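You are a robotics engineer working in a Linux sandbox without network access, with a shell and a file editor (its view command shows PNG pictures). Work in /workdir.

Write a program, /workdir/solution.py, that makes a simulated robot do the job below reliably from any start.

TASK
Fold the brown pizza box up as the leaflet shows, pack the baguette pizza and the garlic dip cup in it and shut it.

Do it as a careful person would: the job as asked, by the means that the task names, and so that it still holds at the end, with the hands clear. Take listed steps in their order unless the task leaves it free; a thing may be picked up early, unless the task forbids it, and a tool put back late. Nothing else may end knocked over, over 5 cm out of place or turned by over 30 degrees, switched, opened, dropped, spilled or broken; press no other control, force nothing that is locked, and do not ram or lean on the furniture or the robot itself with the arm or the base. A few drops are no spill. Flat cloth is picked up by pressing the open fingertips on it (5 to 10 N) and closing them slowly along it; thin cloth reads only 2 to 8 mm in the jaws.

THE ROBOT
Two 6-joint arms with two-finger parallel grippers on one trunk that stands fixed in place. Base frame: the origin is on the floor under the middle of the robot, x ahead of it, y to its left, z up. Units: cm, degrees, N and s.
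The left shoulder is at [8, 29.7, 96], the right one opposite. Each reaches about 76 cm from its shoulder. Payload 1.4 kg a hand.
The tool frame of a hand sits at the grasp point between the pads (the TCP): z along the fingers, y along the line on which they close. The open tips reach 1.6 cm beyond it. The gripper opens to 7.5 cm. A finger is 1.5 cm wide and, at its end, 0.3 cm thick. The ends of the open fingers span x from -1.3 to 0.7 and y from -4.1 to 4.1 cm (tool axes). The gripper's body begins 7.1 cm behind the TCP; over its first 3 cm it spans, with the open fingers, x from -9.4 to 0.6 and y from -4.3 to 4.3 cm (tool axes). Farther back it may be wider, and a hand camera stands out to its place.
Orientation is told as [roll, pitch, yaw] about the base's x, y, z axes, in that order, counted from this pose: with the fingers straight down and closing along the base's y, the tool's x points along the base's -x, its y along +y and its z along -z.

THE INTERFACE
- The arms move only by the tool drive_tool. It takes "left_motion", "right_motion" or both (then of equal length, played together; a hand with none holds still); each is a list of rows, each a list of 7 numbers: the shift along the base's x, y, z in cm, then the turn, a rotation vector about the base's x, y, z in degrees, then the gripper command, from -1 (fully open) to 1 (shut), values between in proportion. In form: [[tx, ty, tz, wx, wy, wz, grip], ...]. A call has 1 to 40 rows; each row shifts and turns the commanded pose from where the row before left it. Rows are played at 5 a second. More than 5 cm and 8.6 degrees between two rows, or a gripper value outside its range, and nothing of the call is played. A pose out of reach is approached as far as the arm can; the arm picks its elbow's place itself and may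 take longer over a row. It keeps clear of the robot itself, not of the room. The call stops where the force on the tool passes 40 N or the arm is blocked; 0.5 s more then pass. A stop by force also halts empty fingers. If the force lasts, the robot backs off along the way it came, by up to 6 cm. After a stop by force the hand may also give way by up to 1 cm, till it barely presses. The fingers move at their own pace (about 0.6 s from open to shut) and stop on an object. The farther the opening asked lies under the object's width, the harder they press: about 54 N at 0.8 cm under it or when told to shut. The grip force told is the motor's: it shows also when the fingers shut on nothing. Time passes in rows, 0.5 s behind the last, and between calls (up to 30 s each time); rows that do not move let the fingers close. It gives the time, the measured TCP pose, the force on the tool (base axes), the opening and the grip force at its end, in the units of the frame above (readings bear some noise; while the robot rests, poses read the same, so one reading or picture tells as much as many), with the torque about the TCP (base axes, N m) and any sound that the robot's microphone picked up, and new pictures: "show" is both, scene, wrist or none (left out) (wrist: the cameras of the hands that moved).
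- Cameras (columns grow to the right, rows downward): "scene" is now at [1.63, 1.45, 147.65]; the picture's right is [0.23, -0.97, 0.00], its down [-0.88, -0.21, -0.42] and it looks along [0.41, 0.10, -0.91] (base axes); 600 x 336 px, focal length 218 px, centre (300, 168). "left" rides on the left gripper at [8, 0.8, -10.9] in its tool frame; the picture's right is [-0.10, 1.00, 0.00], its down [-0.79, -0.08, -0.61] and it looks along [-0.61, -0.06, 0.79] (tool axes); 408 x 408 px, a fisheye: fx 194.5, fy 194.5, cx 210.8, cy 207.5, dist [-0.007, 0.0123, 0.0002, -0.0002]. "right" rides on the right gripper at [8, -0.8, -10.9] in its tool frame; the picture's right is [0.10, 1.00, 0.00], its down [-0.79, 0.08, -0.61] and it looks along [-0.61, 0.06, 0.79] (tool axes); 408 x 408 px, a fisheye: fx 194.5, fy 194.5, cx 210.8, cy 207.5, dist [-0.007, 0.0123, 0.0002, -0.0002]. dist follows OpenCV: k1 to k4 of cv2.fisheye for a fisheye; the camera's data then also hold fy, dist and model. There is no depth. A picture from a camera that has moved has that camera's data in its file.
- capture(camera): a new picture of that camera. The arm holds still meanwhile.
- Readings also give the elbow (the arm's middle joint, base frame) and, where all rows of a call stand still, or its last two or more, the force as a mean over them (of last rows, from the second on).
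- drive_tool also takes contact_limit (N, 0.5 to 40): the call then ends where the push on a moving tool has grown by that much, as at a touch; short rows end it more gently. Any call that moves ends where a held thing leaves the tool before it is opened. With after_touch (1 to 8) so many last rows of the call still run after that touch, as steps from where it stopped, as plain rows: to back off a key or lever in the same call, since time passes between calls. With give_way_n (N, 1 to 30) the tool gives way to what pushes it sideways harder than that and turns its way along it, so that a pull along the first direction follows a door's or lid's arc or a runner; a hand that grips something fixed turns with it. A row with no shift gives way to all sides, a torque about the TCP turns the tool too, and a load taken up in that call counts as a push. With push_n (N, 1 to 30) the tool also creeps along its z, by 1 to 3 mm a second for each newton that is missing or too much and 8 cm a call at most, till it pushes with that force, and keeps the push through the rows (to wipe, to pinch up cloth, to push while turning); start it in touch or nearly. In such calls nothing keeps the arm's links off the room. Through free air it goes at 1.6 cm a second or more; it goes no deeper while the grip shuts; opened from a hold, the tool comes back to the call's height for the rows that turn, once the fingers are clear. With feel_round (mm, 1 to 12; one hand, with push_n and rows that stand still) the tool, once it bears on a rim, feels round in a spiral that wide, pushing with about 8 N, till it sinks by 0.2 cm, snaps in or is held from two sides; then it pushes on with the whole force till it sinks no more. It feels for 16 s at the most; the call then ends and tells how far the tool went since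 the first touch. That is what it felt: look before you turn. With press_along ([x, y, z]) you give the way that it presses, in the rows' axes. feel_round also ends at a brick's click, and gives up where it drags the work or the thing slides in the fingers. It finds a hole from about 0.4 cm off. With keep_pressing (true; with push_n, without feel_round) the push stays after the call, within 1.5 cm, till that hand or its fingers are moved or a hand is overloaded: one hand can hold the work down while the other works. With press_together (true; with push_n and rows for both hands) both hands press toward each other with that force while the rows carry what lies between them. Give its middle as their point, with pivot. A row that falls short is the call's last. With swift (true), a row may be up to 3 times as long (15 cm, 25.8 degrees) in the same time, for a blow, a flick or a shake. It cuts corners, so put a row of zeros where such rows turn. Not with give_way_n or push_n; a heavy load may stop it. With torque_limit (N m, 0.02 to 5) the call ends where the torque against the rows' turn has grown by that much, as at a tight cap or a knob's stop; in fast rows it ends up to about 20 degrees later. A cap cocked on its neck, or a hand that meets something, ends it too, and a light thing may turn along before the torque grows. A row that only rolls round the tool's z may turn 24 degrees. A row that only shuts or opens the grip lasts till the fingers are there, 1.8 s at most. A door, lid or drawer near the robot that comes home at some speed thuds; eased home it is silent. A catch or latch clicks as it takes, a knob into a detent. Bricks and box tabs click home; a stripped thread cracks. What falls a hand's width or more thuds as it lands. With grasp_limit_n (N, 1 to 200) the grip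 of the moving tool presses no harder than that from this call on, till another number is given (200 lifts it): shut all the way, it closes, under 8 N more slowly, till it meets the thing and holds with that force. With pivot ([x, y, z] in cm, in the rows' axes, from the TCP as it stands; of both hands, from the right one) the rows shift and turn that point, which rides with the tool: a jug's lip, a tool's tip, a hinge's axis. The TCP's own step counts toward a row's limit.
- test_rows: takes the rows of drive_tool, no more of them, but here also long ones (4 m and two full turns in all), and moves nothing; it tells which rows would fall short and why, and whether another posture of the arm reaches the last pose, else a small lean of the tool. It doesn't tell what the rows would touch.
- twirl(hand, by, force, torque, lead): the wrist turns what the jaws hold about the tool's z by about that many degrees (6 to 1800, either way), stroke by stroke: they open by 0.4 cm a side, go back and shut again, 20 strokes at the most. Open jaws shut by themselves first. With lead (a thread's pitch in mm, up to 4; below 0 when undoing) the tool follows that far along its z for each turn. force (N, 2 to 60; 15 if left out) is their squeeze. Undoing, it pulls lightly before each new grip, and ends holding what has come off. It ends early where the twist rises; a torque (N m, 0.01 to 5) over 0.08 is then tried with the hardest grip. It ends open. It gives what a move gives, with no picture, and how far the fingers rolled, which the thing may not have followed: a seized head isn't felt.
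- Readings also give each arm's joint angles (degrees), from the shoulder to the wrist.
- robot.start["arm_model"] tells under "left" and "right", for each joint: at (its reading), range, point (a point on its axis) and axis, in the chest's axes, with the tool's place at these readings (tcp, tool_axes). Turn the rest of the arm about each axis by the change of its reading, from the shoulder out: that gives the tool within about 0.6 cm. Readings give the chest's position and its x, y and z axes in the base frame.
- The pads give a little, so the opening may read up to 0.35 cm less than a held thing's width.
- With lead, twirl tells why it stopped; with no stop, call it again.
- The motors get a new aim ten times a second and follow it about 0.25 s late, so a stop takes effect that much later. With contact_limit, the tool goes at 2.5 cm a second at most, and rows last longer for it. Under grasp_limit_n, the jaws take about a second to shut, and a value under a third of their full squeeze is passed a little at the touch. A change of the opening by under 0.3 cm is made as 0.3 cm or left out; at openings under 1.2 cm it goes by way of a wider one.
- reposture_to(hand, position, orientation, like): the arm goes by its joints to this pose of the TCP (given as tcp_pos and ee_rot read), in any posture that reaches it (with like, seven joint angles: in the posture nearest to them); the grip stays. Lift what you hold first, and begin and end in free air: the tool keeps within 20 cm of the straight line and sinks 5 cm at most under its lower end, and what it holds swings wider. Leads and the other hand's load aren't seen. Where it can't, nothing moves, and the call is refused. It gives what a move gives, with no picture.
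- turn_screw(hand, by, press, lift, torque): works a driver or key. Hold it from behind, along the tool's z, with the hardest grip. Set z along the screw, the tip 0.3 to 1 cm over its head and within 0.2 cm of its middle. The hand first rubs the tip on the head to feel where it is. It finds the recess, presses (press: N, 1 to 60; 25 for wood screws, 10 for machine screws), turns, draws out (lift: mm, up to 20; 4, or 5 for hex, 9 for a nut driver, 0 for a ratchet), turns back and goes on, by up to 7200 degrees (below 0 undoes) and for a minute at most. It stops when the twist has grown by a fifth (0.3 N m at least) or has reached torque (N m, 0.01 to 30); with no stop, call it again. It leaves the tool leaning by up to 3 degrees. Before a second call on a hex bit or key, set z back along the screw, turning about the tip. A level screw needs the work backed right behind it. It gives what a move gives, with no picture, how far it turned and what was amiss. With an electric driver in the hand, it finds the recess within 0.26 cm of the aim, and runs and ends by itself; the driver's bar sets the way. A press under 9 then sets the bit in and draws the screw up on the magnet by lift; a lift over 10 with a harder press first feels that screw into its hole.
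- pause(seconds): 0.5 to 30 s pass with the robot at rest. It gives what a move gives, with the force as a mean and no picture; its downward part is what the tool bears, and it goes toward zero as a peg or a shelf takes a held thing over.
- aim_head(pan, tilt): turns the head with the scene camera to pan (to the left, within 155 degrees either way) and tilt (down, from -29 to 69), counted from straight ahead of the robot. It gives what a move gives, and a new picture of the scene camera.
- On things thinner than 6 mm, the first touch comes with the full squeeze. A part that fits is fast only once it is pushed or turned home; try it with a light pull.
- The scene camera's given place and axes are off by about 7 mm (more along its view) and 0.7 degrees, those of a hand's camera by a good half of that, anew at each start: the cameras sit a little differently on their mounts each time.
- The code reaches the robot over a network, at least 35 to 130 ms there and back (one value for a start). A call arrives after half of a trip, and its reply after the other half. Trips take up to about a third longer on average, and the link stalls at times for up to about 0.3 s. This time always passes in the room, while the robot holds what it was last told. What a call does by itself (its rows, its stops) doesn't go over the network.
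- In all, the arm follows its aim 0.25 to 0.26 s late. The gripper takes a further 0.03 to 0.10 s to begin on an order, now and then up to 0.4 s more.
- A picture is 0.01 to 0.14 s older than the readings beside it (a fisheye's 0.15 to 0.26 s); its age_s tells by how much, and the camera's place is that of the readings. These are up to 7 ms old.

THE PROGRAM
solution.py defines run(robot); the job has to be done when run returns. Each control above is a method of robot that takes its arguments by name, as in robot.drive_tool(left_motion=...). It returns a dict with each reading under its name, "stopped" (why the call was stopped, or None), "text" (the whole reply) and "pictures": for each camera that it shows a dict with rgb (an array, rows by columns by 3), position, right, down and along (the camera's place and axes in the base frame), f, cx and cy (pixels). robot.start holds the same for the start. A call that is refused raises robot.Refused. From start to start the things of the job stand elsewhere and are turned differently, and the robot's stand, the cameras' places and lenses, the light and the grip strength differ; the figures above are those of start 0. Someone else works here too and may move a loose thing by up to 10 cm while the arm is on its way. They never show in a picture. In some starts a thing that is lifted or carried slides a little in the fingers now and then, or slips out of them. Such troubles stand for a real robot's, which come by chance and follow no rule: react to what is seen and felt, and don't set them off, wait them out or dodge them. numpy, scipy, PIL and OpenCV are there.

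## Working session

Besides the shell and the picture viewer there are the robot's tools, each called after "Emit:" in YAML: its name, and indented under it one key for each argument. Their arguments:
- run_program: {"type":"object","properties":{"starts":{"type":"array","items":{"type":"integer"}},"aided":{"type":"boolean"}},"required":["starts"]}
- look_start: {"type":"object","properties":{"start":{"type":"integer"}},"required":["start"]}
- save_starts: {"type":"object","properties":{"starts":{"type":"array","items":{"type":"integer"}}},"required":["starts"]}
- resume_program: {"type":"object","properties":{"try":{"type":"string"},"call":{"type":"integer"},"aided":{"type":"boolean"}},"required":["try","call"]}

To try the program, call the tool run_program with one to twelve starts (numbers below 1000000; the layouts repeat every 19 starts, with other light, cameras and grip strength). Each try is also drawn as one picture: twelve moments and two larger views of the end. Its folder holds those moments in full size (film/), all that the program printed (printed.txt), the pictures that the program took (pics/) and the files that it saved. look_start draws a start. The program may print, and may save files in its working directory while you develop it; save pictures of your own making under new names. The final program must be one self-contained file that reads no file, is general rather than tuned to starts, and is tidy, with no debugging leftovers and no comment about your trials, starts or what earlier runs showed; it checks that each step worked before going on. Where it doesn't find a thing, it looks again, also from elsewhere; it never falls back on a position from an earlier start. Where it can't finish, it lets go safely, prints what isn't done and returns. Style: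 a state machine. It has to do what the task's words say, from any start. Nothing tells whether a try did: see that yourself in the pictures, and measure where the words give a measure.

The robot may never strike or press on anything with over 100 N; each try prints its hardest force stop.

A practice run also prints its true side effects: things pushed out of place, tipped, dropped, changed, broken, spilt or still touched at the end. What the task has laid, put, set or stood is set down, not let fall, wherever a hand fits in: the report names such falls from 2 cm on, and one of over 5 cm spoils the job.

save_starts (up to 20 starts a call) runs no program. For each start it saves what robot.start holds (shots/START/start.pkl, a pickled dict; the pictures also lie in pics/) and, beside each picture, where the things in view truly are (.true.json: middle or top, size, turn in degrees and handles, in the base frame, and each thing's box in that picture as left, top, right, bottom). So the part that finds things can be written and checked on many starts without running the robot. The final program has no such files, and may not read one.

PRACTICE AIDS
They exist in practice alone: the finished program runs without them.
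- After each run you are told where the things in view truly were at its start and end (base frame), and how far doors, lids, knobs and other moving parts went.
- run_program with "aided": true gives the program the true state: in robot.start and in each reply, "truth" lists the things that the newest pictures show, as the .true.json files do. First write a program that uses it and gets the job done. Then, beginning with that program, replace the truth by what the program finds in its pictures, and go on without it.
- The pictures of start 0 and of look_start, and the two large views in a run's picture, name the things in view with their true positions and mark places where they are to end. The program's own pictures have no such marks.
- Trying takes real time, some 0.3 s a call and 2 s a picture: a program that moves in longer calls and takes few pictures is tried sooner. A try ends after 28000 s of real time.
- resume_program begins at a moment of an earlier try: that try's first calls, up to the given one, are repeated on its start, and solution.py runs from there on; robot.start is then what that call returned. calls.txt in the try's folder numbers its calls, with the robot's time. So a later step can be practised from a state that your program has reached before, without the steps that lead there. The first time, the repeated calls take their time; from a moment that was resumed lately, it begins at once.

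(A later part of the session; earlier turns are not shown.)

Emit:
run_program:
  starts: [19,21,22,4,24,25,26,27,29,30,12,32]
  aided: true

```text
start 19: the program ran to its end; ended at 1122 s after 461 calls; force stops 2, the hardest at 60 N; side effects: none; picture: runs/072_start19/film.png
truly, at the start (base frame, cm): brown pizza box middle [40.0, 25.4, 74.1], turned -15.0 degrees; baguette pizza middle [43.1, -3.2, 75.3], turned -5.0 degrees; brown pizza box inside top [40.0, 25.6, 74.3], turned -15.0 degrees; garlic dip cup middle [61.0, 14.1, 75.4], turned 53.0 degrees; brown pizza box left back ear middle [32.2, 39.6, 74.1], turned to 0.0 degrees (shut 90.0, open 0.0); brown pizza box left side middle [29.1, 28.3, 74.1], turned to 0.0 degrees (shut 90.0, open 0.0); brown pizza box back wall middle [43.0, 36.8, 74.1], turned to -0.0 degrees (shut 90.0, open 0.0); brown pizza box left lid wing middle [36.1, 50.5, 74.1], turned to 0.0 degrees (shut 90.0, open 0.0); brown pizza box left front ear middle [26.1, 16.8, 74.1], turned to -0.0 degrees (shut 90.0, open 0.0); brown pizza box lid middle [45.9, 47.6, 74.1], turned to 0.0 degrees (shut 90.0, open 0.0); brown pizza box front wall middle [36.9, 14.1, 74.1], turned to -0.0 degrees (shut 90.0, open 0.0); brown pizza box right back ear middle [53.8, 33.8, 74.1], turned to 0.0 degrees (shut 90.0, open 0.0); brown pizza box wall top middle [36.3, 11.7, 74.1], turned to 0.0 degrees (shut 90.0, open 0.0); brown pizza box right side middle [50.8, 22.5, 74.1], turned to 0.0 degrees (shut 90.0, open 0.0); brown pizza box inner wall middle [35.7, 9.3, 74.1], turned to 0.0 degrees (shut 90.0, open 0.0); brown pizza box right lid wing middle [55.9, 45.2, 74.1], turned to 0.0 degrees (shut 90.0, open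 0.0)
truly, at the end (base frame, cm): brown pizza box middle [38.9, 19.6, 74.2], turned 0.0 degrees; baguette pizza middle [63.3, -9.9, 75.3], turned 62.0 degrees; brown pizza box inside top [38.9, 19.8, 74.3], turned 0.0 degrees; garlic dip cup middle [61.0, 14.1, 75.4], turned 53.0 degrees; brown pizza box left lid wing middle [28.5, 42.8, 74.2], turned to 0.0 degrees (shut 90.0, open 0.0); brown pizza box lid flap middle [38.6, 53.3, 74.2], turned to 0.0 degrees (shut 90.0, open 0.0); brown pizza box lid middle [38.7, 42.6, 74.1], turned to 0.0 degrees (shut 90.0, open 0.0); brown pizza box left back ear middle [32.0, 28.7, 76.5], turned to 92.1 degrees (shut 90.0, open 0.0); brown pizza box back wall middle [38.8, 31.4, 74.2], turned to -0.0 degrees (shut 90.0, open 0.0); brown pizza box right lid wing middle [49.0, 42.9, 74.2], turned to 0.0 degrees (shut 90.0, open 0.0); brown pizza box left side middle [29.6, 19.6, 76.3], turned to 84.4 degrees (shut 90.0, open 0.0); brown pizza box right back ear middle [45.5, 29.0, 76.4], turned to 87.7 degrees (shut 90.0, open 0.0)
truly, parts that move: brown pizza box left back ear turns from 90 (shut) to 0 (open) degrees: 0 at the start, -27.9 to 167.4 on the way, 92.1 at the end; brown pizza box left side turns from 90 (shut) to 0 (open) degrees: 0 at the start, 0 to 146.7 on the way, 84.4 at the end; brown pizza box back wall turns from 90 (shut) to 0 (open) degrees: -0 at the start, -0.1 to 0.1 on the way, -0 at the end; brown pizza box left lid wing turns from 90 (shut) to 0 (open) degrees: 0 at the start, 0 to 0 on the way, 0 at the end; brown pizza box left front ear turns from 90 (shut) to 0 (open) degrees: -0 at the start, -28 to 157.1 on the way, 86.6 at the end; brown pizza box lid turns from 90 (shut) to 0 (open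) degrees: 0 at the start, -0.1 to 0.1 on the way, 0 at the end; brown pizza box front wall turns from 90 (shut) to 0 (open) degrees: -0 at the start, -0.1 to 90.6 on the way, 19.3 at the end; brown pizza box right back ear turns from 90 (shut) to 0 (open) degrees: 0 at the start, -44.3 to 159.5 on the way, 87.7 at the end

start 21: the program ran to its end; ended at 1037 s after 421 calls; force stops 0; side effects: none; picture: runs/072_start21/film.png
truly, at the start (base frame, cm): brown pizza box middle [39.1, 21.7, 74.1], turned 15.0 degrees; baguette pizza middle [30.0, -1.8, 75.3], turned -38.0 degrees; brown pizza box inside top [39.1, 21.8, 74.3], turned 15.0 degrees; garlic dip cup middle [57.3, -10.7, 75.4], turned -122.0 degrees; brown pizza box left side middle [28.3, 18.8, 74.1], turned to 0.0 degrees (shut 90.0, open 0.0); brown pizza box back wall middle [36.2, 33.0, 74.1], turned to -0.0 degrees (shut 90.0, open 0.0); brown pizza box left back ear middle [25.4, 30.1, 74.1], turned to 0.0 degrees (shut 90.0, open 0.0); brown pizza box right side middle [50.0, 24.5, 74.1], turned to 0.0 degrees (shut 90.0, open 0.0); brown pizza box front wall middle [42.1, 10.3, 74.1], turned to -0.0 degrees (shut 90.0, open 0.0); brown pizza box right back ear middle [47.0, 35.8, 74.1], turned to 0.0 degrees (shut 90.0, open 0.0); brown pizza box left front ear middle [31.3, 7.3, 74.1], turned to -0.0 degrees (shut 90.0, open 0.0); brown pizza box wall top middle [42.8, 7.9, 74.1], turned to 0.0 degrees (shut 90.0, open 0.0); brown pizza box inner wall middle [43.4, 5.6, 74.1], turned to 0.0 degrees (shut 90.0, open 0.0); brown pizza box lid middle [33.3, 43.8, 74.1], turned to 0.0 degrees (shut 90.0, open 0.0); brown pizza box right front ear middle [53.0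, 13.0, 74.1], turned to -0.0 degrees (shut 90.0, open 0.0); brown pizza box left lid wing middle [23.3, 41.5, 74.1], turned to 0.0 degrees (shut 90.0, open 0.0)
truly, at the end (base frame, cm): brown pizza box middle [34.5, 30.6, 74.1], turned 1.0 degrees; baguette pizza middle [27.5, -8.9, 75.3], turned -60.0 degrees; brown pizza box inside top [34.5, 30.8, 74.3], turned 1.0 degrees; garlic dip cup middle [57.3, -10.7, 75.4], turned -122.0 degrees; brown pizza box left back ear middle [27.4, 39.6, 76.7], turned to 94.6 degrees (shut 90.0, open 0.0); brown pizza box left lid wing middle [24.0, 53.7, 74.2], turned to 0.0 degrees (shut 90.0, open 0.0); brown pizza box lid middle [34.2, 53.6, 74.1], turned to -0.0 degrees (shut 90.0, open 0.0); brown pizza box back wall middle [34.4, 42.4, 74.1], turned to 0.0 degrees (shut 90.0, open 0.0); brown pizza box left side middle [25.1, 30.5, 76.3], turned to 79.7 degrees (shut 90.0, open 0.0); brown pizza box right back ear middle [41.1, 39.9, 76.4], turned to 89.6 degrees (shut 90.0, open 0.0); brown pizza box lid flap middle [34.1, 64.3, 74.2], turned to 0.0 degrees (shut 90.0, open 0.0); brown pizza box right lid wing middle [44.5, 54.0, 74.2], turned to 0.0 degrees (shut 90.0, open 0.0); brown pizza box right side middle [43.7, 30.7, 76.3], turned to 87.2 degrees (shut 90.0, open 0.0); brown pizza box left front ear middle [27.8, 20.9, 76.7], turned to 81.2 degrees (shut 90.0, open 0.0); brown pizza box inner wall middle [34.7, 17.7, 77.7], turned to 73.7 degrees (shut 90.0, open 0.0); brown pizza box right front ear middle [41.1, 21.3, 76.4], turned to 85.7 degrees (shut 90.0, open 0.0)
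truly, parts that move: brown pizza box left side turns from 90 (shut) to 0 (open) degrees: 0 at the start, 0 to 145.4 on the way, 79.7 at the end; brown pizza box back wall turns from 90 (shut) to 0 (open) degrees: -0 at the start, -0.2 to -0 on the way, 0 at the end; brown pizza box left back ear turns from 90 (shut) to 0 (open) degrees: 0 at the start, -26 to 171.4 on the way, 94.6 at the end; brown pizza box right side turns from 90 (shut) to 0 (open) degrees: 0 at the start, 0 to 149.3 on the way, 87.2 at the end; brown pizza box front wall turns from 90 (shut) to 0 (open) degrees: -0 at the start, -0.1 to 90.6 on the way, 17.4 at the end; brown pizza box right back ear turns from 90 (shut) to 0 (open) degrees: 0 at the start, -39.6 to 162.7 on the way, 89.6 at the end; brown pizza box left front ear turns from 90 (shut) to 0 (open) degrees: -0 at the start, -26 to 148.4 on the way, 81.2 at the end; brown pizza box wall top turns from 90 (shut) to 0 (open) degrees: 0 at the start, 0 to 60.8 on the way, 32.6 at the end

start 22: the program ran to its end; ended at 1107 s after 451 calls; force stops 1, the hardest at 40 N; side effects: none; picture: runs/072_start22/film.png
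truly, at the start (base frame, cm): brown pizza box middle [36.3, 5.9, 74.1], turned -15.0 degrees; baguette pizza middle [29.3, -15.7, 75.3], turned -175.0 degrees; brown pizza box inside top [36.3, 6.0, 74.3], turned -15.0 degrees; garlic dip cup middle [60.7, -15.1, 75.4], turned -156.0 degrees; brown pizza box left side middle [25.4, 8.7, 74.1], turned to 0.0 degrees (shut 90.0, open 0.0); brown pizza box back wall middle [39.2, 17.2, 74.1], turned to -0.0 degrees (shut 90.0, open 0.0); brown pizza box front wall middle [33.3, -5.5, 74.1], turned to -0.0 degrees (shut 90.0, open 0.0); brown pizza box left back ear middle [28.4, 20.0, 74.1], turned to 0.0 degrees (shut 90.0, open 0.0); brown pizza box left front ear middle [22.4, -2.9, 74.1], turned to -0.0 degrees (shut 90.0, open 0.0); brown pizza box right side middle [47.1, 3.0, 74.1], turned to 0.0 degrees (shut 90.0, open 0.0); brown pizza box wall top middle [32.7, -7.9, 74.1], turned to 0.0 degrees (shut 90.0, open 0.0); brown pizza box inner wall middle [32.1, -10.3, 74.1], turned to 0.0 degrees (shut 90.0, open 0.0); brown pizza box right back ear middle [50.0, 14.3, 74.1], turned to 0.0 degrees (shut 90.0, open 0.0); brown pizza box right front ear middle [44.1, -8.5, 74.1], turned to -0.0 degrees (shut 90.0, open 0.0); brown pizza box lid middle [42.1, 28.0, 74.1], turned to 0.0 degrees (shut 90.0, open 0.0); brown pizza box left lid wing middle [32.2, 30.9, 74.1], turned to 0.0 degrees (shut 90.0, open 0.0)
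truly, at the end (base frame, cm): brown pizza box middle [38.1, 20.8, 74.2], turned -5.0 degrees; baguette pizza middle [29.3, -15.7, 75.3], turned -175.0 degrees; brown pizza box inside top [38.2, 21.0, 74.3], turned -5.0 degrees; garlic dip cup middle [60.7, -15.1, 75.4], turned -156.0 degrees; brown pizza box left lid wing middle [29.8, 44.8, 74.2], turned to 0.0 degrees (shut 90.0, open 0.0); brown pizza box left back ear middle [31.9, 30.4, 76.6], turned to 92.5 degrees (shut 90.0, open 0.0); brown pizza box lid middle [40.0, 43.6, 74.1], turned to 0.0 degrees (shut 90.0, open 0.0); brown pizza box lid flap middle [40.9, 54.4, 74.2], turned to 0.0 degrees (shut 90.0, open 0.0); brown pizza box back wall middle [39.1, 32.5, 74.1], turned to -0.0 degrees (shut 90.0, open 0.0); brown pizza box left side middle [28.8, 21.6, 76.3], turned to 81.4 degrees (shut 90.0, open 0.0); brown pizza box right back ear middle [45.7, 29.5, 76.5], turned to 87.1 degrees (shut 90.0, open 0.0); brown pizza box right lid wing middle [50.3, 43.1, 74.2], turned to 0.0 degrees (shut 90.0, open 0.0)
truly, parts that move: brown pizza box left side turns from 90 (shut) to 0 (open) degrees: 0 at the start, 0 to 146.7 on the way, 81.4 at the end; brown pizza box back wall turns from 90 (shut) to 0 (open) degrees: -0 at the start, -0 to 1.5 on the way, -0 at the end; brown pizza box front wall turns from 90 (shut) to 0 (open) degrees: -0 at the start, -0.1 to 90.7 on the way, 48.1 at the end; brown pizza box left back ear turns from 90 (shut) to 0 (open) degrees: 0 at the start, -27.9 to 168.3 on the way, 92.5 at the end; brown pizza box left front ear turns from 90 (shut) to 0 (open) degrees: -0 at the start, -27.9 to 151.7 on the way, 83.5 at the end; brown pizza box right side turns from 90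 (shut) to 0 (open) degrees: 0 at the start, 0 to 147.2 on the way, 83.9 at the end; brown pizza box wall top turns from 90 (shut) to 0 (open) degrees: 0 at the start, -3.1 to 97 on the way, 15 at the end; brown pizza box inner wall turns from 90 (shut) to 0 (open) degrees: 0 at the start, -1.3 to 92.1 on the way, 27.5 at the end

start 4: the program ran to its end; ended at 1541 s after 623 calls; force stops 0; side effects: none; picture: runs/072_start4/film.png
truly, at the start (base frame, cm): brown pizza box middle [43.1, 31.6, 74.1], turned 9.0 degrees; baguette pizza middle [40.6, -1.4, 75.3], turned 18.0 degrees; brown pizza box inside top [43.1, 31.7, 74.3], turned 9.0 degrees; garlic dip cup middle [59.2, -0.3, 75.4], turned -167.0 degrees; brown pizza box left side middle [32.1, 29.7, 74.1], turned to 0.0 degrees (shut 90.0, open 0.0); brown pizza box left back ear middle [30.2, 41.2, 74.1], turned to 0.0 degrees (shut 90.0, open 0.0); brown pizza box left front ear middle [34.1, 17.9, 74.1], turned to -0.0 degrees (shut 90.0, open 0.0); brown pizza box back wall middle [41.2, 43.1, 74.1], turned to -0.0 degrees (shut 90.0, open 0.0); brown pizza box front wall middle [45.1, 20.0, 74.1], turned to -0.0 degrees (shut 90.0, open 0.0); brown pizza box wall top middle [45.5, 17.5, 74.1], turned to 0.0 degrees (shut 90.0, open 0.0); brown pizza box left lid wing middle [29.2, 52.8, 74.1], turned to 0.0 degrees (shut 90.0, open 0.0); brown pizza box inner wall middle [45.9, 15.1, 74.1], turned to 0.0 degrees (shut 90.0, open 0.0); brown pizza box right side middle [54.2, 33.4, 74.1], turned to 0.0 degrees (shut 90.0, open 0.0); brown pizza box lid middle [39.4, 54.2, 74.1], turned to 0.0 degrees (shut 90.0, open 0.0); brown pizza box right back ear middle [52.3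, 44.9, 74.1], turned to 0.0 degrees (shut 90.0, open 0.0); brown pizza box right front ear middle [56.2, 21.6, 74.1], turned to -0.0 degrees (shut 90.0, open 0.0)
truly, at the end (base frame, cm): brown pizza box middle [38.8, 16.7, 74.1], turned 2.0 degrees; brown pizza box inside top [38.8, 16.8, 74.3], turned 2.0 degrees; brown pizza box left back ear middle [31.8, 25.6, 76.3], turned to 91.7 degrees (shut 90.0, open 0.0); brown pizza box back wall middle [38.5, 26.3, 76.3], turned to 88.8 degrees (shut 90.0, open 0.0); brown pizza box left lid wing middle [30.1, 16.7, 76.4], turned to 88.8 degrees (shut 90.0, open 0.0); brown pizza box left side middle [29.7, 16.4, 76.3], turned to 89.4 degrees (shut 90.0, open 0.0); brown pizza box lid middle [38.8, 17.3, 78.1], turned to 93.3 degrees (shut 90.0, open 0.0)
truly, parts that move: brown pizza box left side turns from 90 (shut) to 0 (open) degrees: 0 at the start, 0 to 151 on the way, 89.4 at the end; brown pizza box left back ear turns from 90 (shut) to 0 (open) degrees: 0 at the start, -45.8 to 167.7 on the way, 91.7 at the end; brown pizza box left front ear turns from 90 (shut) to 0 (open) degrees: -0 at the start, -45.8 to 151.9 on the way, 89.5 at the end; brown pizza box back wall turns from 90 (shut) to 0 (open) degrees: -0 at the start, -0.1 to 90.6 on the way, 88.8 at the end; brown pizza box front wall turns from 90 (shut) to 0 (open) degrees: -0 at the start, -0.1 to 90.8 on the way, 89.3 at the end; brown pizza box wall top turns from 90 (shut) to 0 (open) degrees: 0 at the start, 0 to 87.4 on the way, 86.2 at the end; brown pizza box left lid wing turns from 90 (shut) to 0 (open) degrees: 0 at the start, 0 to 154.1 on the way, 88.8 at the end; brown pizza box inner wall turns from 90 (shut) to 0 (open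) degrees: 0 at the start, 0 to 109.4 on the way, 92.8 at the end

start 24: the program ran to its end; ended at 908 s after 365 calls; force stops 0; side effects: none; picture: runs/072_start24/film.png
truly, at the start (base frame, cm): brown pizza box middle [47.3, 13.4, 74.1], turned -17.0 degrees; baguette pizza middle [43.9, -8.3, 75.3], turned 144.0 degrees; brown pizza box inside top [47.4, 13.5, 74.3], turned -17.0 degrees; garlic dip cup middle [64.3, -4.7, 75.4], turned 177.0 degrees; brown pizza box left side middle [36.6, 16.6, 74.1], turned to 0.0 degrees (shut 90.0, open 0.0); brown pizza box left front ear middle [33.1, 5.2, 74.1], turned to 0.0 degrees (shut 90.0, open 0.0); brown pizza box left back ear middle [40.0, 27.8, 74.1], turned to 0.0 degrees (shut 90.0, open 0.0); brown pizza box front wall middle [43.9, 2.1, 74.1], turned to -0.0 degrees (shut 90.0, open 0.0); brown pizza box wall top middle [43.2, -0.2, 74.1], turned to -0.0 degrees (shut 90.0, open 0.0); brown pizza box inner wall middle [42.5, -2.6, 74.1], turned to -0.0 degrees (shut 90.0, open 0.0); brown pizza box back wall middle [50.7, 24.6, 74.1], turned to -0.0 degrees (shut 90.0, open 0.0); brown pizza box left lid wing middle [44.2, 38.6, 74.1], turned to 0.0 degrees (shut 90.0, open 0.0); brown pizza box right side middle [58.1, 10.1, 74.1], turned to 0.0 degrees (shut 90.0, open 0.0); brown pizza box right front ear middle [54.6, -1.3, 74.1], turned to -0.0 degrees (shut 90.0, open 0.0); brown pizza box lid middle [54.0, 35.3, 74.1], turned to 0.0 degrees (shut 90.0, open 0.0); brown pizza box right back ear middle [61.4, 21.3, 74.1], turned to 0.0 degrees (shut 90.0, open 0.0)
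truly, at the end (base frame, cm): brown pizza box middle [37.2, 16.0, 74.2], turned -3.0 degrees; baguette pizza middle [56.8, -13.3, 75.3], turned 178.0 degrees; brown pizza box inside top [37.2, 16.2, 74.3], turned -3.0 degrees; garlic dip cup middle [64.3, -4.7, 75.4], turned 177.0 degrees; brown pizza box left lid wing middle [28.3, 39.8, 74.2], turned to 0.7 degrees (shut 90.0, open 0.0); brown pizza box lid flap middle [39.1, 49.6, 74.2], turned to -0.2 degrees (shut 90.0, open 0.0); brown pizza box lid middle [38.5, 38.9, 74.2], turned to 0.0 degrees (shut 90.0, open 0.0); brown pizza box left back ear middle [30.7, 25.5, 76.6], turned to 93.9 degrees (shut 90.0, open 0.0); brown pizza box back wall middle [37.8, 27.7, 74.2], turned to -0.0 degrees (shut 90.0, open 0.0); brown pizza box right lid wing middle [48.8, 38.6, 74.2], turned to -0.0 degrees (shut 90.0, open 0.0); brown pizza box right back ear middle [44.7, 24.7, 76.7], turned to 93.1 degrees (shut 90.0, open 0.0); brown pizza box left side middle [27.8, 16.6, 76.3], turned to 81.0 degrees (shut 90.0, open 0.0)
truly, parts that move: brown pizza box left side turns from 90 (shut) to 0 (open) degrees: 0 at the start, 0 to 146 on the way, 81 at the end; brown pizza box left front ear turns from 90 (shut) to 0 (open) degrees: 0 at the start, -27.8 to 152.9 on the way, 84.2 at the end; brown pizza box left back ear turns from 90 (shut) to 0 (open) degrees: 0 at the start, -27.7 to 170.9 on the way, 93.9 at the end; brown pizza box front wall turns from 90 (shut) to 0 (open) degrees: -0 at the start, -0.1 to 90.8 on the way, 14.3 at the end; brown pizza box wall top turns from 90 (shut) to 0 (open) degrees: -0 at the start, -0 to 61.7 on the way, 32.9 at the end; brown pizza box inner wall turns from 90 (shut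) to 0 (open) degrees: -0 at the start, -0 to 132.7 on the way, 76.5 at the end; brown pizza box back wall turns from 90 (shut) to 0 (open) degrees: -0 at the start, -0.1 to 0.1 on the way, -0 at the end; brown pizza box left lid wing turns from 90 (shut) to 0 (open) degrees: 0 at the start, 0 to 0.7 on the way, 0.7 at the end

start 25: the program ran to its end; ended at 1734 s after 714 calls; force stops 0; side effects: none; picture: runs/072_start25/film.png
truly, at the start (base frame, cm): brown pizza box middle [42.2, 22.4, 74.1], turned 25.0 degrees; baguette pizza middle [37.0, -10.4, 75.3], turned 50.0 degrees; brown pizza box inside top [42.1, 22.6, 74.3], turned 25.0 degrees; garlic dip cup middle [60.4, -10.5, 75.4], turned -176.0 degrees; brown pizza box left side middle [32.0, 17.7, 74.1], turned to 0.0 degrees (shut 90.0, open 0.0); brown pizza box left back ear middle [27.1, 28.3, 74.1], turned to 0.0 degrees (shut 90.0, open 0.0); brown pizza box back wall middle [37.2, 33.0, 74.1], turned to -0.0 degrees (shut 90.0, open 0.0); brown pizza box left front ear middle [37.0, 6.9, 74.1], turned to 0.0 degrees (shut 90.0, open 0.0); brown pizza box front wall middle [47.1, 11.7, 74.1], turned to -0.0 degrees (shut 90.0, open 0.0); brown pizza box left lid wing middle [23.1, 39.2, 74.1], turned to 0.0 degrees (shut 90.0, open 0.0); brown pizza box wall top middle [48.1, 9.5, 74.1], turned to 0.0 degrees (shut 90.0, open 0.0); brown pizza box right side middle [52.3, 27.1, 74.1], turned to 0.0 degrees (shut 90.0, open 0.0); brown pizza box lid middle [32.6, 43.2, 74.1], turned to 0.0 degrees (shut 90.0, open 0.0); brown pizza box right back ear middle [47.4, 37.7, 74.1], turned to 0.0 degrees (shut 90.0, open 0.0); brown pizza box inner wall middle [49.1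, 7.3, 74.1], turned to 0.0 degrees (shut 90.0, open 0.0); brown pizza box right front ear middle [57.3, 16.3, 74.1], turned to -0.0 degrees (shut 90.0, open 0.0)
truly, at the end (base frame, cm): brown pizza box inside top [42.0, 17.4, 74.3], turned 19.0 degrees; brown pizza box left back ear middle [32.8, 23.8, 76.3], turned to 89.7 degrees (shut 90.0, open 0.0); brown pizza box back wall middle [38.9, 26.3, 76.3], turned to 87.4 degrees (shut 90.0, open 0.0)
truly, parts that move: brown pizza box left side turns from 90 (shut) to 0 (open) degrees: 0 at the start, 0 to 147.7 on the way, 89.5 at the end; brown pizza box left back ear turns from 90 (shut) to 0 (open) degrees: 0 at the start, -32.5 to 158 on the way, 89.7 at the end; brown pizza box back wall turns from 90 (shut) to 0 (open) degrees: -0 at the start, -0.1 to 90.6 on the way, 87.4 at the end; brown pizza box left front ear turns from 90 (shut) to 0 (open) degrees: 0 at the start, -32.6 to 145.6 on the way, 89.5 at the end; brown pizza box front wall turns from 90 (shut) to 0 (open) degrees: -0 at the start, -1.4 to 90.9 on the way, 89.3 at the end; brown pizza box left lid wing turns from 90 (shut) to 0 (open) degrees: 0 at the start, 0 to 159 on the way, 90.6 at the end; brown pizza box wall top turns from 90 (shut) to 0 (open) degrees: 0 at the start, 0 to 97.8 on the way, 89.9 at the end; brown pizza box right side turns from 90 (shut) to 0 (open) degrees: 0 at the start, 0 to 151.5 on the way, 90.3 at the end

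start 26: the program ran to its end; ended at 519 s after 226 calls; force stops 0; side effects: none; picture: runs/072_start26/film.png
truly, at the start (base frame, cm): brown pizza box middle [40.7, 20.2, 74.1], turned 25.0 degrees; baguette pizza middle [38.6, -3.0, 75.3], turned 3.0 degrees; brown pizza box inside top [40.6, 20.4, 74.3], turned 25.0 degrees; garlic dip cup middle [39.2, -15.0, 75.4], turned -1.0 degrees; brown pizza box left front ear middle [35.5, 4.7, 74.1], turned to -0.0 degrees (shut 90.0, open 0.0); brown pizza box left back ear middle [25.6, 26.1, 74.1], turned to 0.0 degrees (shut 90.0, open 0.0); brown pizza box back wall middle [35.8, 30.9, 74.1], turned to -0.0 degrees (shut 90.0, open 0.0); brown pizza box left side middle [30.5, 15.5, 74.1], turned to 0.0 degrees (shut 90.0, open 0.0); brown pizza box inner wall middle [47.6, 5.1, 74.1], turned to 0.0 degrees (shut 90.0, open 0.0); brown pizza box left lid wing middle [21.6, 37.0, 74.1], turned to 0.0 degrees (shut 90.0, open 0.0); brown pizza box wall top middle [46.6, 7.3, 74.1], turned to 0.0 degrees (shut 90.0, open 0.0); brown pizza box lid middle [31.1, 41.0, 74.1], turned to 0.0 degrees (shut 90.0, open 0.0); brown pizza box front wall middle [45.6, 9.6, 74.1], turned to -0.0 degrees (shut 90.0, open 0.0); brown pizza box right back ear middle [46.0, 35.5, 74.1], turned to 0.0 degrees (shut 90.0, open 0.0); brown pizza box right side middle [50.9, 24.9, 74.1], turned to 0.0 degrees (shut 90.0, open 0.0); brown pizza box right lid wing middle [40.3, 45.6, 74.1], turned to 0.0 degrees (shut 90.0, open 0.0)
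truly, at the end (base frame, cm): brown pizza box middle [40.7, 17.9, 74.2], turned 20.0 degrees; baguette pizza middle [54.7, -12.6, 75.3], turned 0.0 degrees; brown pizza box inside top [40.7, 18.1, 74.3], turned 20.0 degrees; garlic dip cup middle [39.2, -15.0, 75.4], turned -1.0 degrees; brown pizza box lid flap middle [29.2, 49.6, 74.1], turned to 0.0 degrees (shut 90.0, open 0.0); brown pizza box left lid wing middle [23.1, 36.2, 74.2], turned to 0.0 degrees (shut 90.0, open 0.0); brown pizza box lid middle [32.9, 39.5, 74.1], turned to 0.0 degrees (shut 90.0, open 0.0); brown pizza box right lid wing middle [42.4, 43.3, 74.2], turned to 0.0 degrees (shut 90.0, open 0.0); brown pizza box left back ear middle [27.8, 25.6, 76.2], turned to -6.6 degrees (shut 90.0, open 0.0); brown pizza box back wall middle [36.7, 28.9, 74.1], turned to -0.0 degrees (shut 90.0, open 0.0); brown pizza box right back ear middle [45.7, 32.2, 76.2], turned to -5.8 degrees (shut 90.0, open 0.0)
truly, parts that move: brown pizza box left front ear turns from 90 (shut) to 0 (open) degrees: -0 at the start, -22.9 to -0 on the way, -6.6 at the end; brown pizza box left back ear turns from 90 (shut) to 0 (open) degrees: 0 at the start, -22.9 to 0 on the way, -6.6 at the end; brown pizza box back wall turns from 90 (shut) to 0 (open) degrees: -0 at the start, -0 to -0 on the way, -0 at the end; brown pizza box left side turns from 90 (shut) to 0 (open) degrees: 0 at the start, 0 to 144.3 on the way, 83.5 at the end; brown pizza box inner wall turns from 90 (shut) to 0 (open) degrees: 0 at the start, 0 to 0 on the way, -0 at the end; brown pizza box left lid wing turns from 90 (shut) to 0 (open) degrees: 0 at the start, 0 to 0 on the way, 0 at the end; brown pizza box wall top turns from 90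 (shut) to 0 (open) degrees: 0 at the start, 0 to 0 on the way, -0 at the end; brown pizza box lid turns from 90 (shut) to 0 (open) degrees: 0 at the start, 0 to 0 on the way, 0 at the end

start 27: the program ran to its end; ended at 957 s after 383 calls; force stops 1, the hardest at 40 N; side effects: none; picture: runs/072_start27/film.png
truly, at the start (base frame, cm): brown pizza box middle [39.1, -6.2, 74.1], turned 11.0 degrees; baguette pizza middle [56.2, -26.1, 75.3], turned 13.0 degrees; brown pizza box inside top [39.1, -6.0, 74.3], turned 11.0 degrees; garlic dip cup middle [60.8, -9.1, 75.4], turned 71.0 degrees; brown pizza box left back ear middle [25.9, 3.2, 74.1], turned to 0.0 degrees (shut 90.0, open 0.0); brown pizza box left lid wing middle [24.7, 14.7, 74.1], turned to 0.0 degrees (shut 90.0, open 0.0); brown pizza box back wall middle [36.9, 5.3, 74.1], turned to -0.0 degrees (shut 90.0, open 0.0); brown pizza box left side middle [28.1, -8.3, 74.1], turned to 0.0 degrees (shut 90.0, open 0.0); brown pizza box lid middle [34.8, 16.3, 74.1], turned to 0.0 degrees (shut 90.0, open 0.0); brown pizza box left front ear middle [30.3, -20.0, 74.1], turned to -0.0 degrees (shut 90.0, open 0.0); brown pizza box inner wall middle [42.2, -22.6, 74.1], turned to 0.0 degrees (shut 90.0, open 0.0); brown pizza box wall top middle [41.7, -20.2, 74.1], turned to 0.0 degrees (shut 90.0, open 0.0); brown pizza box front wall middle [41.3, -17.7, 74.1], turned to -0.0 degrees (shut 90.0, open 0.0); brown pizza box right back ear middle [47.9, 7.3, 74.1], turned to 0.0 degrees (shut 90.0, open 0.0); brown pizza box right lid wing middle [44.9, 18.5, 74.1], turned to 0.0 degrees (shut 90.0, open 0.0); brown pizza box lid flap middle [32.8, 26.9, 74.1], turned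 to 0.0 degrees (shut 90.0, open 0.0)
truly, at the end (base frame, cm): brown pizza box middle [37.5, 14.5, 74.2], turned -1.0 degrees; baguette pizza middle [56.2, -26.1, 75.3], turned 13.0 degrees; brown pizza box inside top [37.5, 14.7, 74.3], turned -1.0 degrees; garlic dip cup middle [60.8, -9.1, 75.4], turned 71.0 degrees; brown pizza box left lid wing middle [27.6, 37.8, 74.2], turned to 0.0 degrees (shut 90.0, open 0.0); brown pizza box lid flap middle [38.0, 48.2, 74.2], turned to 0.0 degrees (shut 90.0, open 0.0); brown pizza box lid middle [37.8, 37.4, 74.1], turned to 0.1 degrees (shut 90.0, open 0.0); brown pizza box left back ear middle [31.0, 23.7, 76.4], turned to 91.5 degrees (shut 90.0, open 0.0); brown pizza box back wall middle [37.7, 26.2, 74.2], turned to -0.1 degrees (shut 90.0, open 0.0); brown pizza box right lid wing middle [48.1, 37.6, 74.2], turned to 0.0 degrees (shut 90.0, open 0.0); brown pizza box right back ear middle [44.3, 23.7, 76.4], turned to 88.1 degrees (shut 90.0, open 0.0)
truly, parts that move: brown pizza box left back ear turns from 90 (shut) to 0 (open) degrees: 0 at the start, -43.5 to 166.2 on the way, 91.5 at the end; brown pizza box left lid wing turns from 90 (shut) to 0 (open) degrees: 0 at the start, 0 to 0 on the way, 0 at the end; brown pizza box back wall turns from 90 (shut) to 0 (open) degrees: -0 at the start, -0.1 to 0.1 on the way, -0.1 at the end; brown pizza box left side turns from 90 (shut) to 0 (open) degrees: 0 at the start, 0 to 150.3 on the way, 88.6 at the end; brown pizza box lid turns from 90 (shut) to 0 (open) degrees: 0 at the start, -0.1 to 0.1 on the way, 0.1 at the end; brown pizza box left front ear turns from 90 (shut) to 0 (open) degrees: -0 at the start, -43.6 to 153 on the way, 84.2 at the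 end; brown pizza box inner wall turns from 90 (shut) to 0 (open) degrees: 0 at the start, -1.3 to 86.9 on the way, 39.4 at the end; brown pizza box wall top turns from 90 (shut) to 0 (open) degrees: 0 at the start, 0 to 97.6 on the way, 47.3 at the end

start 29: the program ran to its end; ended at 1075 s after 535 calls; force stops 0; side effects: none; picture: runs/072_start29/film.png
truly, at the start (base frame, cm): brown pizza box middle [34.5, 10.6, 74.1], turned -26.0 degrees; baguette pizza middle [28.2, -17.6, 75.3], turned -13.0 degrees; brown pizza box inside top [34.6, 10.8, 74.3], turned -26.0 degrees; garlic dip cup middle [45.2, -21.9, 75.4], turned 39.0 degrees; brown pizza box left side middle [24.4, 15.6, 74.1], turned to 0.0 degrees (shut 90.0, open 0.0); brown pizza box front wall middle [29.2, 0.1, 74.1], turned to -0.0 degrees (shut 90.0, open 0.0); brown pizza box back wall middle [39.7, 21.1, 74.1], turned to -0.0 degrees (shut 90.0, open 0.0); brown pizza box left front ear middle [19.1, 4.9, 74.1], turned to -0.0 degrees (shut 90.0, open 0.0); brown pizza box left back ear middle [29.7, 26.0, 74.1], turned to 0.0 degrees (shut 90.0, open 0.0); brown pizza box wall top middle [28.1, -2.1, 74.1], turned to 0.0 degrees (shut 90.0, open 0.0); brown pizza box right side middle [44.5, 5.6, 74.1], turned to 0.0 degrees (shut 90.0, open 0.0); brown pizza box inner wall middle [27.0, -4.3, 74.1], turned to 0.0 degrees (shut 90.0, open 0.0); brown pizza box right front ear middle [39.2, -5.1, 74.1], turned to -0.0 degrees (shut 90.0, open 0.0); brown pizza box right back ear middle [49.7, 16.1, 74.1], turned to 0.0 degrees (shut 90.0, open 0.0); brown pizza box lid middle [44.7, 31.1, 74.1], turned to 0.0 degrees (shut 90.0, open 0.0); brown pizza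 box left lid wing middle [35.6, 36.0, 74.1], turned to 0.0 degrees (shut 90.0, open 0.0)
truly, at the end (base frame, cm): brown pizza box middle [38.6, 14.1, 74.1], turned -7.0 degrees; baguette pizza middle [28.2, -17.6, 75.3], turned -13.0 degrees; brown pizza box inside top [38.6, 14.3, 74.3], turned -7.0 degrees; garlic dip cup middle [45.2, -21.9, 75.4], turned 39.0 degrees; brown pizza box left lid wing middle [31.2, 38.4, 74.2], turned to 0.0 degrees (shut 90.0, open 0.0); brown pizza box lid flap middle [42.6, 47.5, 74.2], turned to 0.0 degrees (shut 90.0, open 0.0); brown pizza box left back ear middle [30.5, 26.8, 76.3], turned to -10.3 degrees (shut 90.0, open 0.0); brown pizza box lid middle [41.3, 36.9, 74.1], turned to 0.0 degrees (shut 90.0, open 0.0); brown pizza box back wall middle [40.0, 25.7, 74.1], turned to -0.0 degrees (shut 90.0, open 0.0); folded green t-shirt middle [39.2, 80.8, 76.9], turned -89.0 degrees; brown pizza box right lid wing middle [51.6, 35.9, 74.2], turned to 0.0 degrees (shut 90.0, open 0.0)
truly, parts that move: brown pizza box left side turns from 90 (shut) to 0 (open) degrees: 0 at the start, 0 to 148.4 on the way, 87.6 at the end; brown pizza box front wall turns from 90 (shut) to 0 (open) degrees: -0 at the start, -3.8 to 0.2 on the way, -0 at the end; brown pizza box back wall turns from 90 (shut) to 0 (open) degrees: -0 at the start, -0 to 0.8 on the way, -0 at the end; brown pizza box left front ear turns from 90 (shut) to 0 (open) degrees: -0 at the start, -28.5 to 29.1 on the way, 12.1 at the end; brown pizza box left back ear turns from 90 (shut) to 0 (open) degrees: 0 at the start, -29.2 to 0 on the way, -10.3 at the end; brown pizza box wall top turns from 90 (shut) to 0 (open) degrees: 0 at the start, 0 to 2 on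 the way, 1 at the end; brown pizza box right side turns from 90 (shut) to 0 (open) degrees: 0 at the start, 0 to 151.9 on the way, 80.8 at the end; brown pizza box inner wall turns from 90 (shut) to 0 (open) degrees: 0 at the start, 0 to 1.9 on the way, 1.4 at the end

start 30: the program ran to its end; ended at 1076 s after 416 calls; force stops 0; side effects: none; picture: runs/072_start30/film.png
truly, at the start (base frame, cm): brown pizza box middle [39.0, 11.8, 74.1], turned -16.0 degrees; baguette pizza middle [40.6, -14.3, 75.3], turned 107.0 degrees; brown pizza box inside top [39.1, 12.0, 74.3], turned -16.0 degrees; garlic dip cup middle [65.2, -0.2, 75.4], turned -2.0 degrees; brown pizza box left side middle [28.2, 14.9, 74.1], turned to 0.0 degrees (shut 90.0, open 0.0); brown pizza box left back ear middle [31.5, 26.1, 74.1], turned to 0.0 degrees (shut 90.0, open 0.0); brown pizza box left front ear middle [25.0, 3.4, 74.1], turned to -0.0 degrees (shut 90.0, open 0.0); brown pizza box back wall middle [42.2, 23.1, 74.1], turned to -0.0 degrees (shut 90.0, open 0.0); brown pizza box front wall middle [35.8, 0.6, 74.1], turned to -0.0 degrees (shut 90.0, open 0.0); brown pizza box left lid wing middle [35.5, 37.0, 74.1], turned to 0.0 degrees (shut 90.0, open 0.0); brown pizza box wall top middle [35.1, -1.8, 74.1], turned to 0.0 degrees (shut 90.0, open 0.0); brown pizza box inner wall middle [34.5, -4.2, 74.1], turned to 0.0 degrees (shut 90.0, open 0.0); brown pizza box lid middle [45.3, 33.9, 74.1], turned to 0.0 degrees (shut 90.0, open 0.0); brown pizza box right side middle [49.8, 8.8, 74.1], turned to 0.0 degrees (shut 90.0, open 0.0); brown pizza box right back ear middle [53.0, 20.0, 74.1], turned to 0.0 degrees (shut 90.0, open 0.0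); brown pizza box right front ear middle [46.5, -2.7, 74.1], turned to -0.0 degrees (shut 90.0, open 0.0)
truly, at the end (base frame, cm): brown pizza box middle [35.1, 10.4, 74.2], turned -8.0 degrees; baguette pizza middle [57.0, -12.9, 75.3], turned 62.0 degrees; brown pizza box inside top [35.1, 10.6, 74.3], turned -8.0 degrees; garlic dip cup middle [65.2, -0.2, 75.4], turned -2.0 degrees; brown pizza box left lid wing middle [28.3, 34.9, 74.2], turned to 0.0 degrees (shut 90.0, open 0.0); brown pizza box lid flap middle [40.0, 43.8, 74.2], turned to 0.0 degrees (shut 90.0, open 0.0); brown pizza box lid middle [38.4, 33.1, 74.1], turned to 0.0 degrees (shut 90.0, open 0.0); brown pizza box left back ear middle [29.8, 20.4, 76.4], turned to 93.3 degrees (shut 90.0, open 0.0); brown pizza box back wall middle [36.8, 22.0, 74.1], turned to -0.0 degrees (shut 90.0, open 0.0); brown pizza box right lid wing middle [48.6, 31.9, 74.2], turned to 0.0 degrees (shut 90.0, open 0.0)
truly, parts that move: brown pizza box left side turns from 90 (shut) to 0 (open) degrees: 0 at the start, 0 to 149 on the way, 87.8 at the end; brown pizza box left back ear turns from 90 (shut) to 0 (open) degrees: 0 at the start, -38.2 to 169.3 on the way, 93.3 at the end; brown pizza box left front ear turns from 90 (shut) to 0 (open) degrees: -0 at the start, -38.2 to 155.6 on the way, 85.4 at the end; brown pizza box back wall turns from 90 (shut) to 0 (open) degrees: -0 at the start, -0.3 to 0.1 on the way, -0 at the end; brown pizza box front wall turns from 90 (shut) to 0 (open) degrees: -0 at the start, -0.1 to 90.7 on the way, 16.2 at the end; brown pizza box left lid wing turns from 90 (shut) to 0 (open) degrees: 0 at the start, 0 to 0 on the way, 0 at the end; brown pizza box wall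 top turns from 90 (shut) to 0 (open) degrees: 0 at the start, 0 to 60.2 on the way, 31.5 at the end; brown pizza box inner wall turns from 90 (shut) to 0 (open) degrees: 0 at the start, 0 to 136.9 on the way, 81 at the end

start 12: the program ran to its end; ended at 1441 s after 577 calls; force stops 0; side effects: none; picture: runs/072_start12/film.png
truly, at the start (base frame, cm): brown pizza box middle [48.6, 17.3, 74.1], turned -16.0 degrees; baguette pizza middle [46.9, -7.4, 75.3], turned -160.0 degrees; brown pizza box inside top [48.7, 17.5, 74.3], turned -16.0 degrees; garlic dip cup middle [65.4, 2.3, 75.4], turned 54.0 degrees; brown pizza box left side middle [37.8, 20.4, 74.1], turned to 0.0 degrees (shut 90.0, open 0.0); brown pizza box left back ear middle [41.0, 31.6, 74.1], turned to 0.0 degrees (shut 90.0, open 0.0); brown pizza box left front ear middle [34.6, 8.9, 74.1], turned to -0.0 degrees (shut 90.0, open 0.0); brown pizza box back wall middle [51.8, 28.6, 74.1], turned to -0.0 degrees (shut 90.0, open 0.0); brown pizza box front wall middle [45.4, 6.0, 74.1], turned to -0.0 degrees (shut 90.0, open 0.0); brown pizza box wall top middle [44.7, 3.6, 74.1], turned to 0.0 degrees (shut 90.0, open 0.0); brown pizza box left lid wing middle [45.1, 42.5, 74.1], turned to 0.0 degrees (shut 90.0, open 0.0); brown pizza box inner wall middle [44.1, 1.3, 74.1], turned to 0.0 degrees (shut 90.0, open 0.0); brown pizza box lid middle [54.9, 39.4, 74.1], turned to 0.0 degrees (shut 90.0, open 0.0); brown pizza box right side middle [59.4, 14.3, 74.1], turned to 0.0 degrees (shut 90.0, open 0.0); brown pizza box right back ear middle [62.6, 25.5, 74.1], turned to 0.0 degrees (shut 90.0, open 0.0); brown pizza box right front ear middle [56.1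, 2.8, 74.1], turned to -0.0 degrees (shut 90.0, open 0.0)
truly, at the end (base frame, cm): brown pizza box middle [42.6, 14.7, 74.1], turned -8.0 degrees; brown pizza box inside top [42.6, 14.9, 74.3], turned -8.0 degrees; brown pizza box left back ear middle [37.2, 24.7, 76.3], turned to 91.8 degrees (shut 90.0, open 0.0); brown pizza box back wall middle [43.9, 24.2, 76.3], turned to 89.1 degrees (shut 90.0, open 0.0); brown pizza box left lid wing middle [34.2, 16.2, 76.4], turned to 90.7 degrees (shut 90.0, open 0.0); brown pizza box left side middle [33.6, 15.9, 76.3], turned to 89.4 degrees (shut 90.0, open 0.0)
truly, parts that move: brown pizza box left side turns from 90 (shut) to 0 (open) degrees: 0 at the start, 0 to 147 on the way, 89.4 at the end; brown pizza box left back ear turns from 90 (shut) to 0 (open) degrees: 0 at the start, -29.2 to 164.9 on the way, 91.8 at the end; brown pizza box left front ear turns from 90 (shut) to 0 (open) degrees: -0 at the start, -29.3 to 155.7 on the way, 89.5 at the end; brown pizza box back wall turns from 90 (shut) to 0 (open) degrees: -0 at the start, -0.1 to 90.6 on the way, 89.1 at the end; brown pizza box front wall turns from 90 (shut) to 0 (open) degrees: -0 at the start, -0.1 to 90.6 on the way, 89.3 at the end; brown pizza box wall top turns from 90 (shut) to 0 (open) degrees: 0 at the start, 0 to 97.2 on the way, 85.3 at the end; brown pizza box left lid wing turns from 90 (shut) to 0 (open) degrees: 0 at the start, 0 to 157.5 on the way, 90.7 at the end; brown pizza box inner wall turns from 90 (shut) to 0 (open) degrees: 0 at the start, 0 to 107.9 on the way, 93.8 at the end

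start 32: the program ran to its end; ended at 964 s after 383 calls; force stops 1, the hardest at 40 N; side effects: none; picture: runs/072_start32/film.png
truly, at the start (base frame, cm): brown pizza box middle [43.5, 12.5, 74.1], turned 3.0 degrees; baguette pizza middle [39.5, -15.5, 75.3], turned 109.0 degrees; brown pizza box inside top [43.5, 12.6, 74.3], turned 3.0 degrees; garlic dip cup middle [62.0, -10.5, 75.4], turned 32.0 degrees; brown pizza box left side middle [32.3, 11.9, 74.1], turned to 0.0 degrees (shut 90.0, open 0.0); brown pizza box left front ear middle [32.9, 0.0, 74.1], turned to -0.0 degrees (shut 90.0, open 0.0); brown pizza box left back ear middle [31.7, 23.5, 74.1], turned to 0.0 degrees (shut 90.0, open 0.0); brown pizza box inner wall middle [44.4, -4.2, 74.1], turned to 0.0 degrees (shut 90.0, open 0.0); brown pizza box wall top middle [44.2, -1.7, 74.1], turned to 0.0 degrees (shut 90.0, open 0.0); brown pizza box front wall middle [44.1, 0.8, 74.1], turned to -0.0 degrees (shut 90.0, open 0.0); brown pizza box back wall middle [42.9, 24.2, 74.1], turned to -0.0 degrees (shut 90.0, open 0.0); brown pizza box right side middle [54.7, 13.1, 74.1], turned to 0.0 degrees (shut 90.0, open 0.0); brown pizza box left lid wing middle [32.0, 35.1, 74.1], turned to 0.0 degrees (shut 90.0, open 0.0); brown pizza box right front ear middle [55.3, 1.1, 74.1], turned to -0.0 degrees (shut 90.0, open 0.0); brown pizza box right back ear middle [54.1, 24.7, 74.1], turned to 0.0 degrees (shut 90.0, open 0.0); brown pizza box lid middle [42.3, 35.4, 74.1], turned to 0.0 degrees (shut 90.0, open 0.0)
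truly, at the end (base frame, cm): brown pizza box middle [39.7, 13.0, 74.2], turned 0.0 degrees; baguette pizza middle [40.5, -18.0, 75.3], turned 179.0 degrees; brown pizza box inside top [39.7, 13.2, 74.3], turned 0.0 degrees; garlic dip cup middle [62.0, -10.5, 75.4], turned 32.0 degrees; brown pizza box left lid wing middle [29.5, 36.3, 74.1], turned to 0.0 degrees (shut 90.0, open 0.0); brown pizza box lid flap middle [39.8, 46.7, 74.2], turned to 0.0 degrees (shut 90.0, open 0.0); brown pizza box lid middle [39.8, 36.0, 74.1], turned to 0.1 degrees (shut 90.0, open 0.0); brown pizza box left back ear middle [32.9, 22.3, 76.5], turned to 89.7 degrees (shut 90.0, open 0.0); brown pizza box back wall middle [39.7, 24.8, 74.2], turned to -0.1 degrees (shut 90.0, open 0.0); brown pizza box right lid wing middle [50.0, 36.2, 74.2], turned to 0.0 degrees (shut 90.0, open 0.0)
truly, parts that move: brown pizza box left side turns from 90 (shut) to 0 (open) degrees: 0 at the start, 0 to 146.7 on the way, 84.9 at the end; brown pizza box left front ear turns from 90 (shut) to 0 (open) degrees: -0 at the start, -27.9 to 149.1 on the way, 81.9 at the end; brown pizza box left back ear turns from 90 (shut) to 0 (open) degrees: 0 at the start, -27.9 to 163.1 on the way, 89.7 at the end; brown pizza box inner wall turns from 90 (shut) to 0 (open) degrees: 0 at the start, -1.3 to 79.2 on the way, 41.1 at the end; brown pizza box wall top turns from 90 (shut) to 0 (open) degrees: 0 at the start, 0 to 97.2 on the way, 51.3 at the end; brown pizza box front wall turns from 90 (shut) to 0 (open) degrees: -0 at the start, -0.1 to 90.8 on the way, 13.1 at the end; brown pizza box back wall turns from 90 (shut) to 0 (open) degrees: -0 at the start, -0.1 to 0.1 on the way, -0.1 at the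 end; brown pizza box right side turns from 90 (shut) to 0 (open) degrees: 0 at the start, 0 to 149.9 on the way, 88.4 at the end
```

```bash
cd /workdir; ./S 072 | uniq | cut -c1-260
```

```text
072_start4 18s 2s 2s 15s 
    END t=1541 #623 back=89 wing-=89 lid=93 flap=87 wing+=92
072_start12 12s 2s 2s 14s [#525 ! right hand out of reach, approached as far as the arm] 
    END t=1440 #577 back=89 wing-=91 lid=93 wing+=88 flap=87
072_start19 12s 2s [#315 ! stopped in row 14 (left hand): the force on the tool ] 
    roll_front: the inner wall does not roll over [#318 ! left hand out of reach, approached as far as the arm ] 2s 
    roll_front: the inner wall does not roll over [#360 ! stopped in row 6 (right hand): the force on the tool ] [#368 ! left hand out of reach, approached as far as the arm ] 
    lock_front: the left hand has slipped off the box 
    lock_front: the left hand has slipped off the box [#459 box moved -0.9 -1.6 -2.0] 
    lock_front: the left hand has slipped off the box 
    Not done: lock_front, crease_lid, raise_back, pack, shut 
    END t=1122 #461 back=-0 wing-=0 lid=0 wing+=0 flap=0
072_start21 [#95 box moved -1.6 -0.2 -1.0] 13s [#251 ! left hand out of reach, approached as far as the arm ] 2s 3s [#353 box moved -0.7 3.3 0.0] 
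    lock_front: the left hand has slipped off the box 
    lock_front: the left hand has slipped off the box [#371 box moved -0.4 2.4 0.0] 
    lock_front: the left hand has slipped off the box [#383 box moved -1.0 -1.7 -3.0] 
    lock_front: the left hand has slipped off the box [#392 box moved -0.3 2.2 -1.0] 
    lock_front: the left hand has slipped off the box [#401 box moved -0.2 2.1 -1.0] 
    lock_front: the left hand has slipped off the box [#410 box moved -0.2 1.9 0.0] 
    lock_front: the left hand has slipped off the box [#419 box moved -0.2 1.6 -1.0] 
    lock_front: the left hand has slipped off the box 
    Not done: lock_front, crease_lid, raise_back, pack, shut 
    END t=1037 #421 back=0 lid=-0 wing-=0 flap=0 wing+=0
072_start22 
    raise_sides: the arms cannot reach for the next move 
    raise_sides: the arms cannot reach for the next move 10s 2s 
    roll_front: the inner wall does not roll over [#331 ! left hand out of reach, approached as far as the arm ] 3s [#347 ! stopped in row 6 (right hand): the force on the tool ] 
    lock_front: the left hand has slipped off the box 
    Not done: lock_front, crease_lid, raise_back, pack, shut 
    END t=1107 #451 back=-0 lid=0 wing-=0 flap=0 wing+=0
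072_start24 10s 2s 2s [#300 box moved 0.5 4.9 2.0] 
    lock_front: the left hand has slipped off the box 
    Not done: lock_front, crease_lid, raise_back, pack, shut 
    END t=908 #365 back=-0 wing-=1 lid=0 flap=-0 wing+=-0
072_start25 12s 
    fold_ears: cannot see how the fear+ stands 
    fold_ears: cannot see how the fear+ stands 2s 3s 18s 
    END t=1734 #714 back=87 wing-=91 lid=95 flap=85 wing+=93
072_start26 12s 
    fold_ears: the arms cannot reach for the next move 
    Not done: fold_ears, roll_front, lock_front, crease_lid, raise_back, pack, shut 
    END t=518 #226 back=-0 wing-=0 lid=0 wing+=0 flap=0
072_start27 13s 2s [#302 ! stopped in row 14 (left hand): the force on the tool ] 
    roll_front: the inner wall does not roll over [#305 ! left hand out of reach, approached as far as the arm ] 2s [#311 box moved -0.2 1.6 -1.0] 
    roll_front: cannot see how the inner stands 1s 
    roll_front: cannot see how the inner stands 
    Not done: roll_front, lock_front, crease_lid, raise_back, pack, shut 
    END t=957 #383 wing-=0 back=-0 lid=0 wing+=0 flap=0
072_start29 13s 
    fold_ears: the arms cannot reach for the next move 
    fold_ears: cannot see how the fear- stands 
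    Not done: fold_ears, roll_front, lock_front, crease_lid, raise_back, pack, shut 
    END t=1075 #535 back=-0 lid=0 wing-=0 flap=0 wing+=0
072_start30 
    make_room: the baguette is not in the fingers 11s 2s 2s 
    lock_front: the left hand has slipped off the box 
    lock_front: the right hand has slipped off the box 
    lock_front: the left hand has slipped off the box 
    lock_front: the right hand has slipped off the box 
    lock_front: the left hand has slipped off the box 
    lock_front: the left hand has slipped off the box [#414 box moved 0.3 2.9 0.0] 
    lock_front: the left hand has slipped off the box 
    Not done: lock_front, crease_lid, raise_back, pack, shut 
    END t=1076 #416 back=-0 wing-=0 lid=0 flap=0 wing+=0
072_start32 [#145 ! stopped in row 6 (left hand): the force on the tool p] 13s 2s 
    roll_front: the inner wall does not roll over 2s 
    roll_front: cannot see how the inner stands 1s 
    roll_front: cannot see how the inner stands 
    Not done: roll_front, lock_front, crease_lid, raise_back, pack, shut 
    END t=964 #383 back=-0 wing-=0 lid=0 flap=0 wing+=0
```

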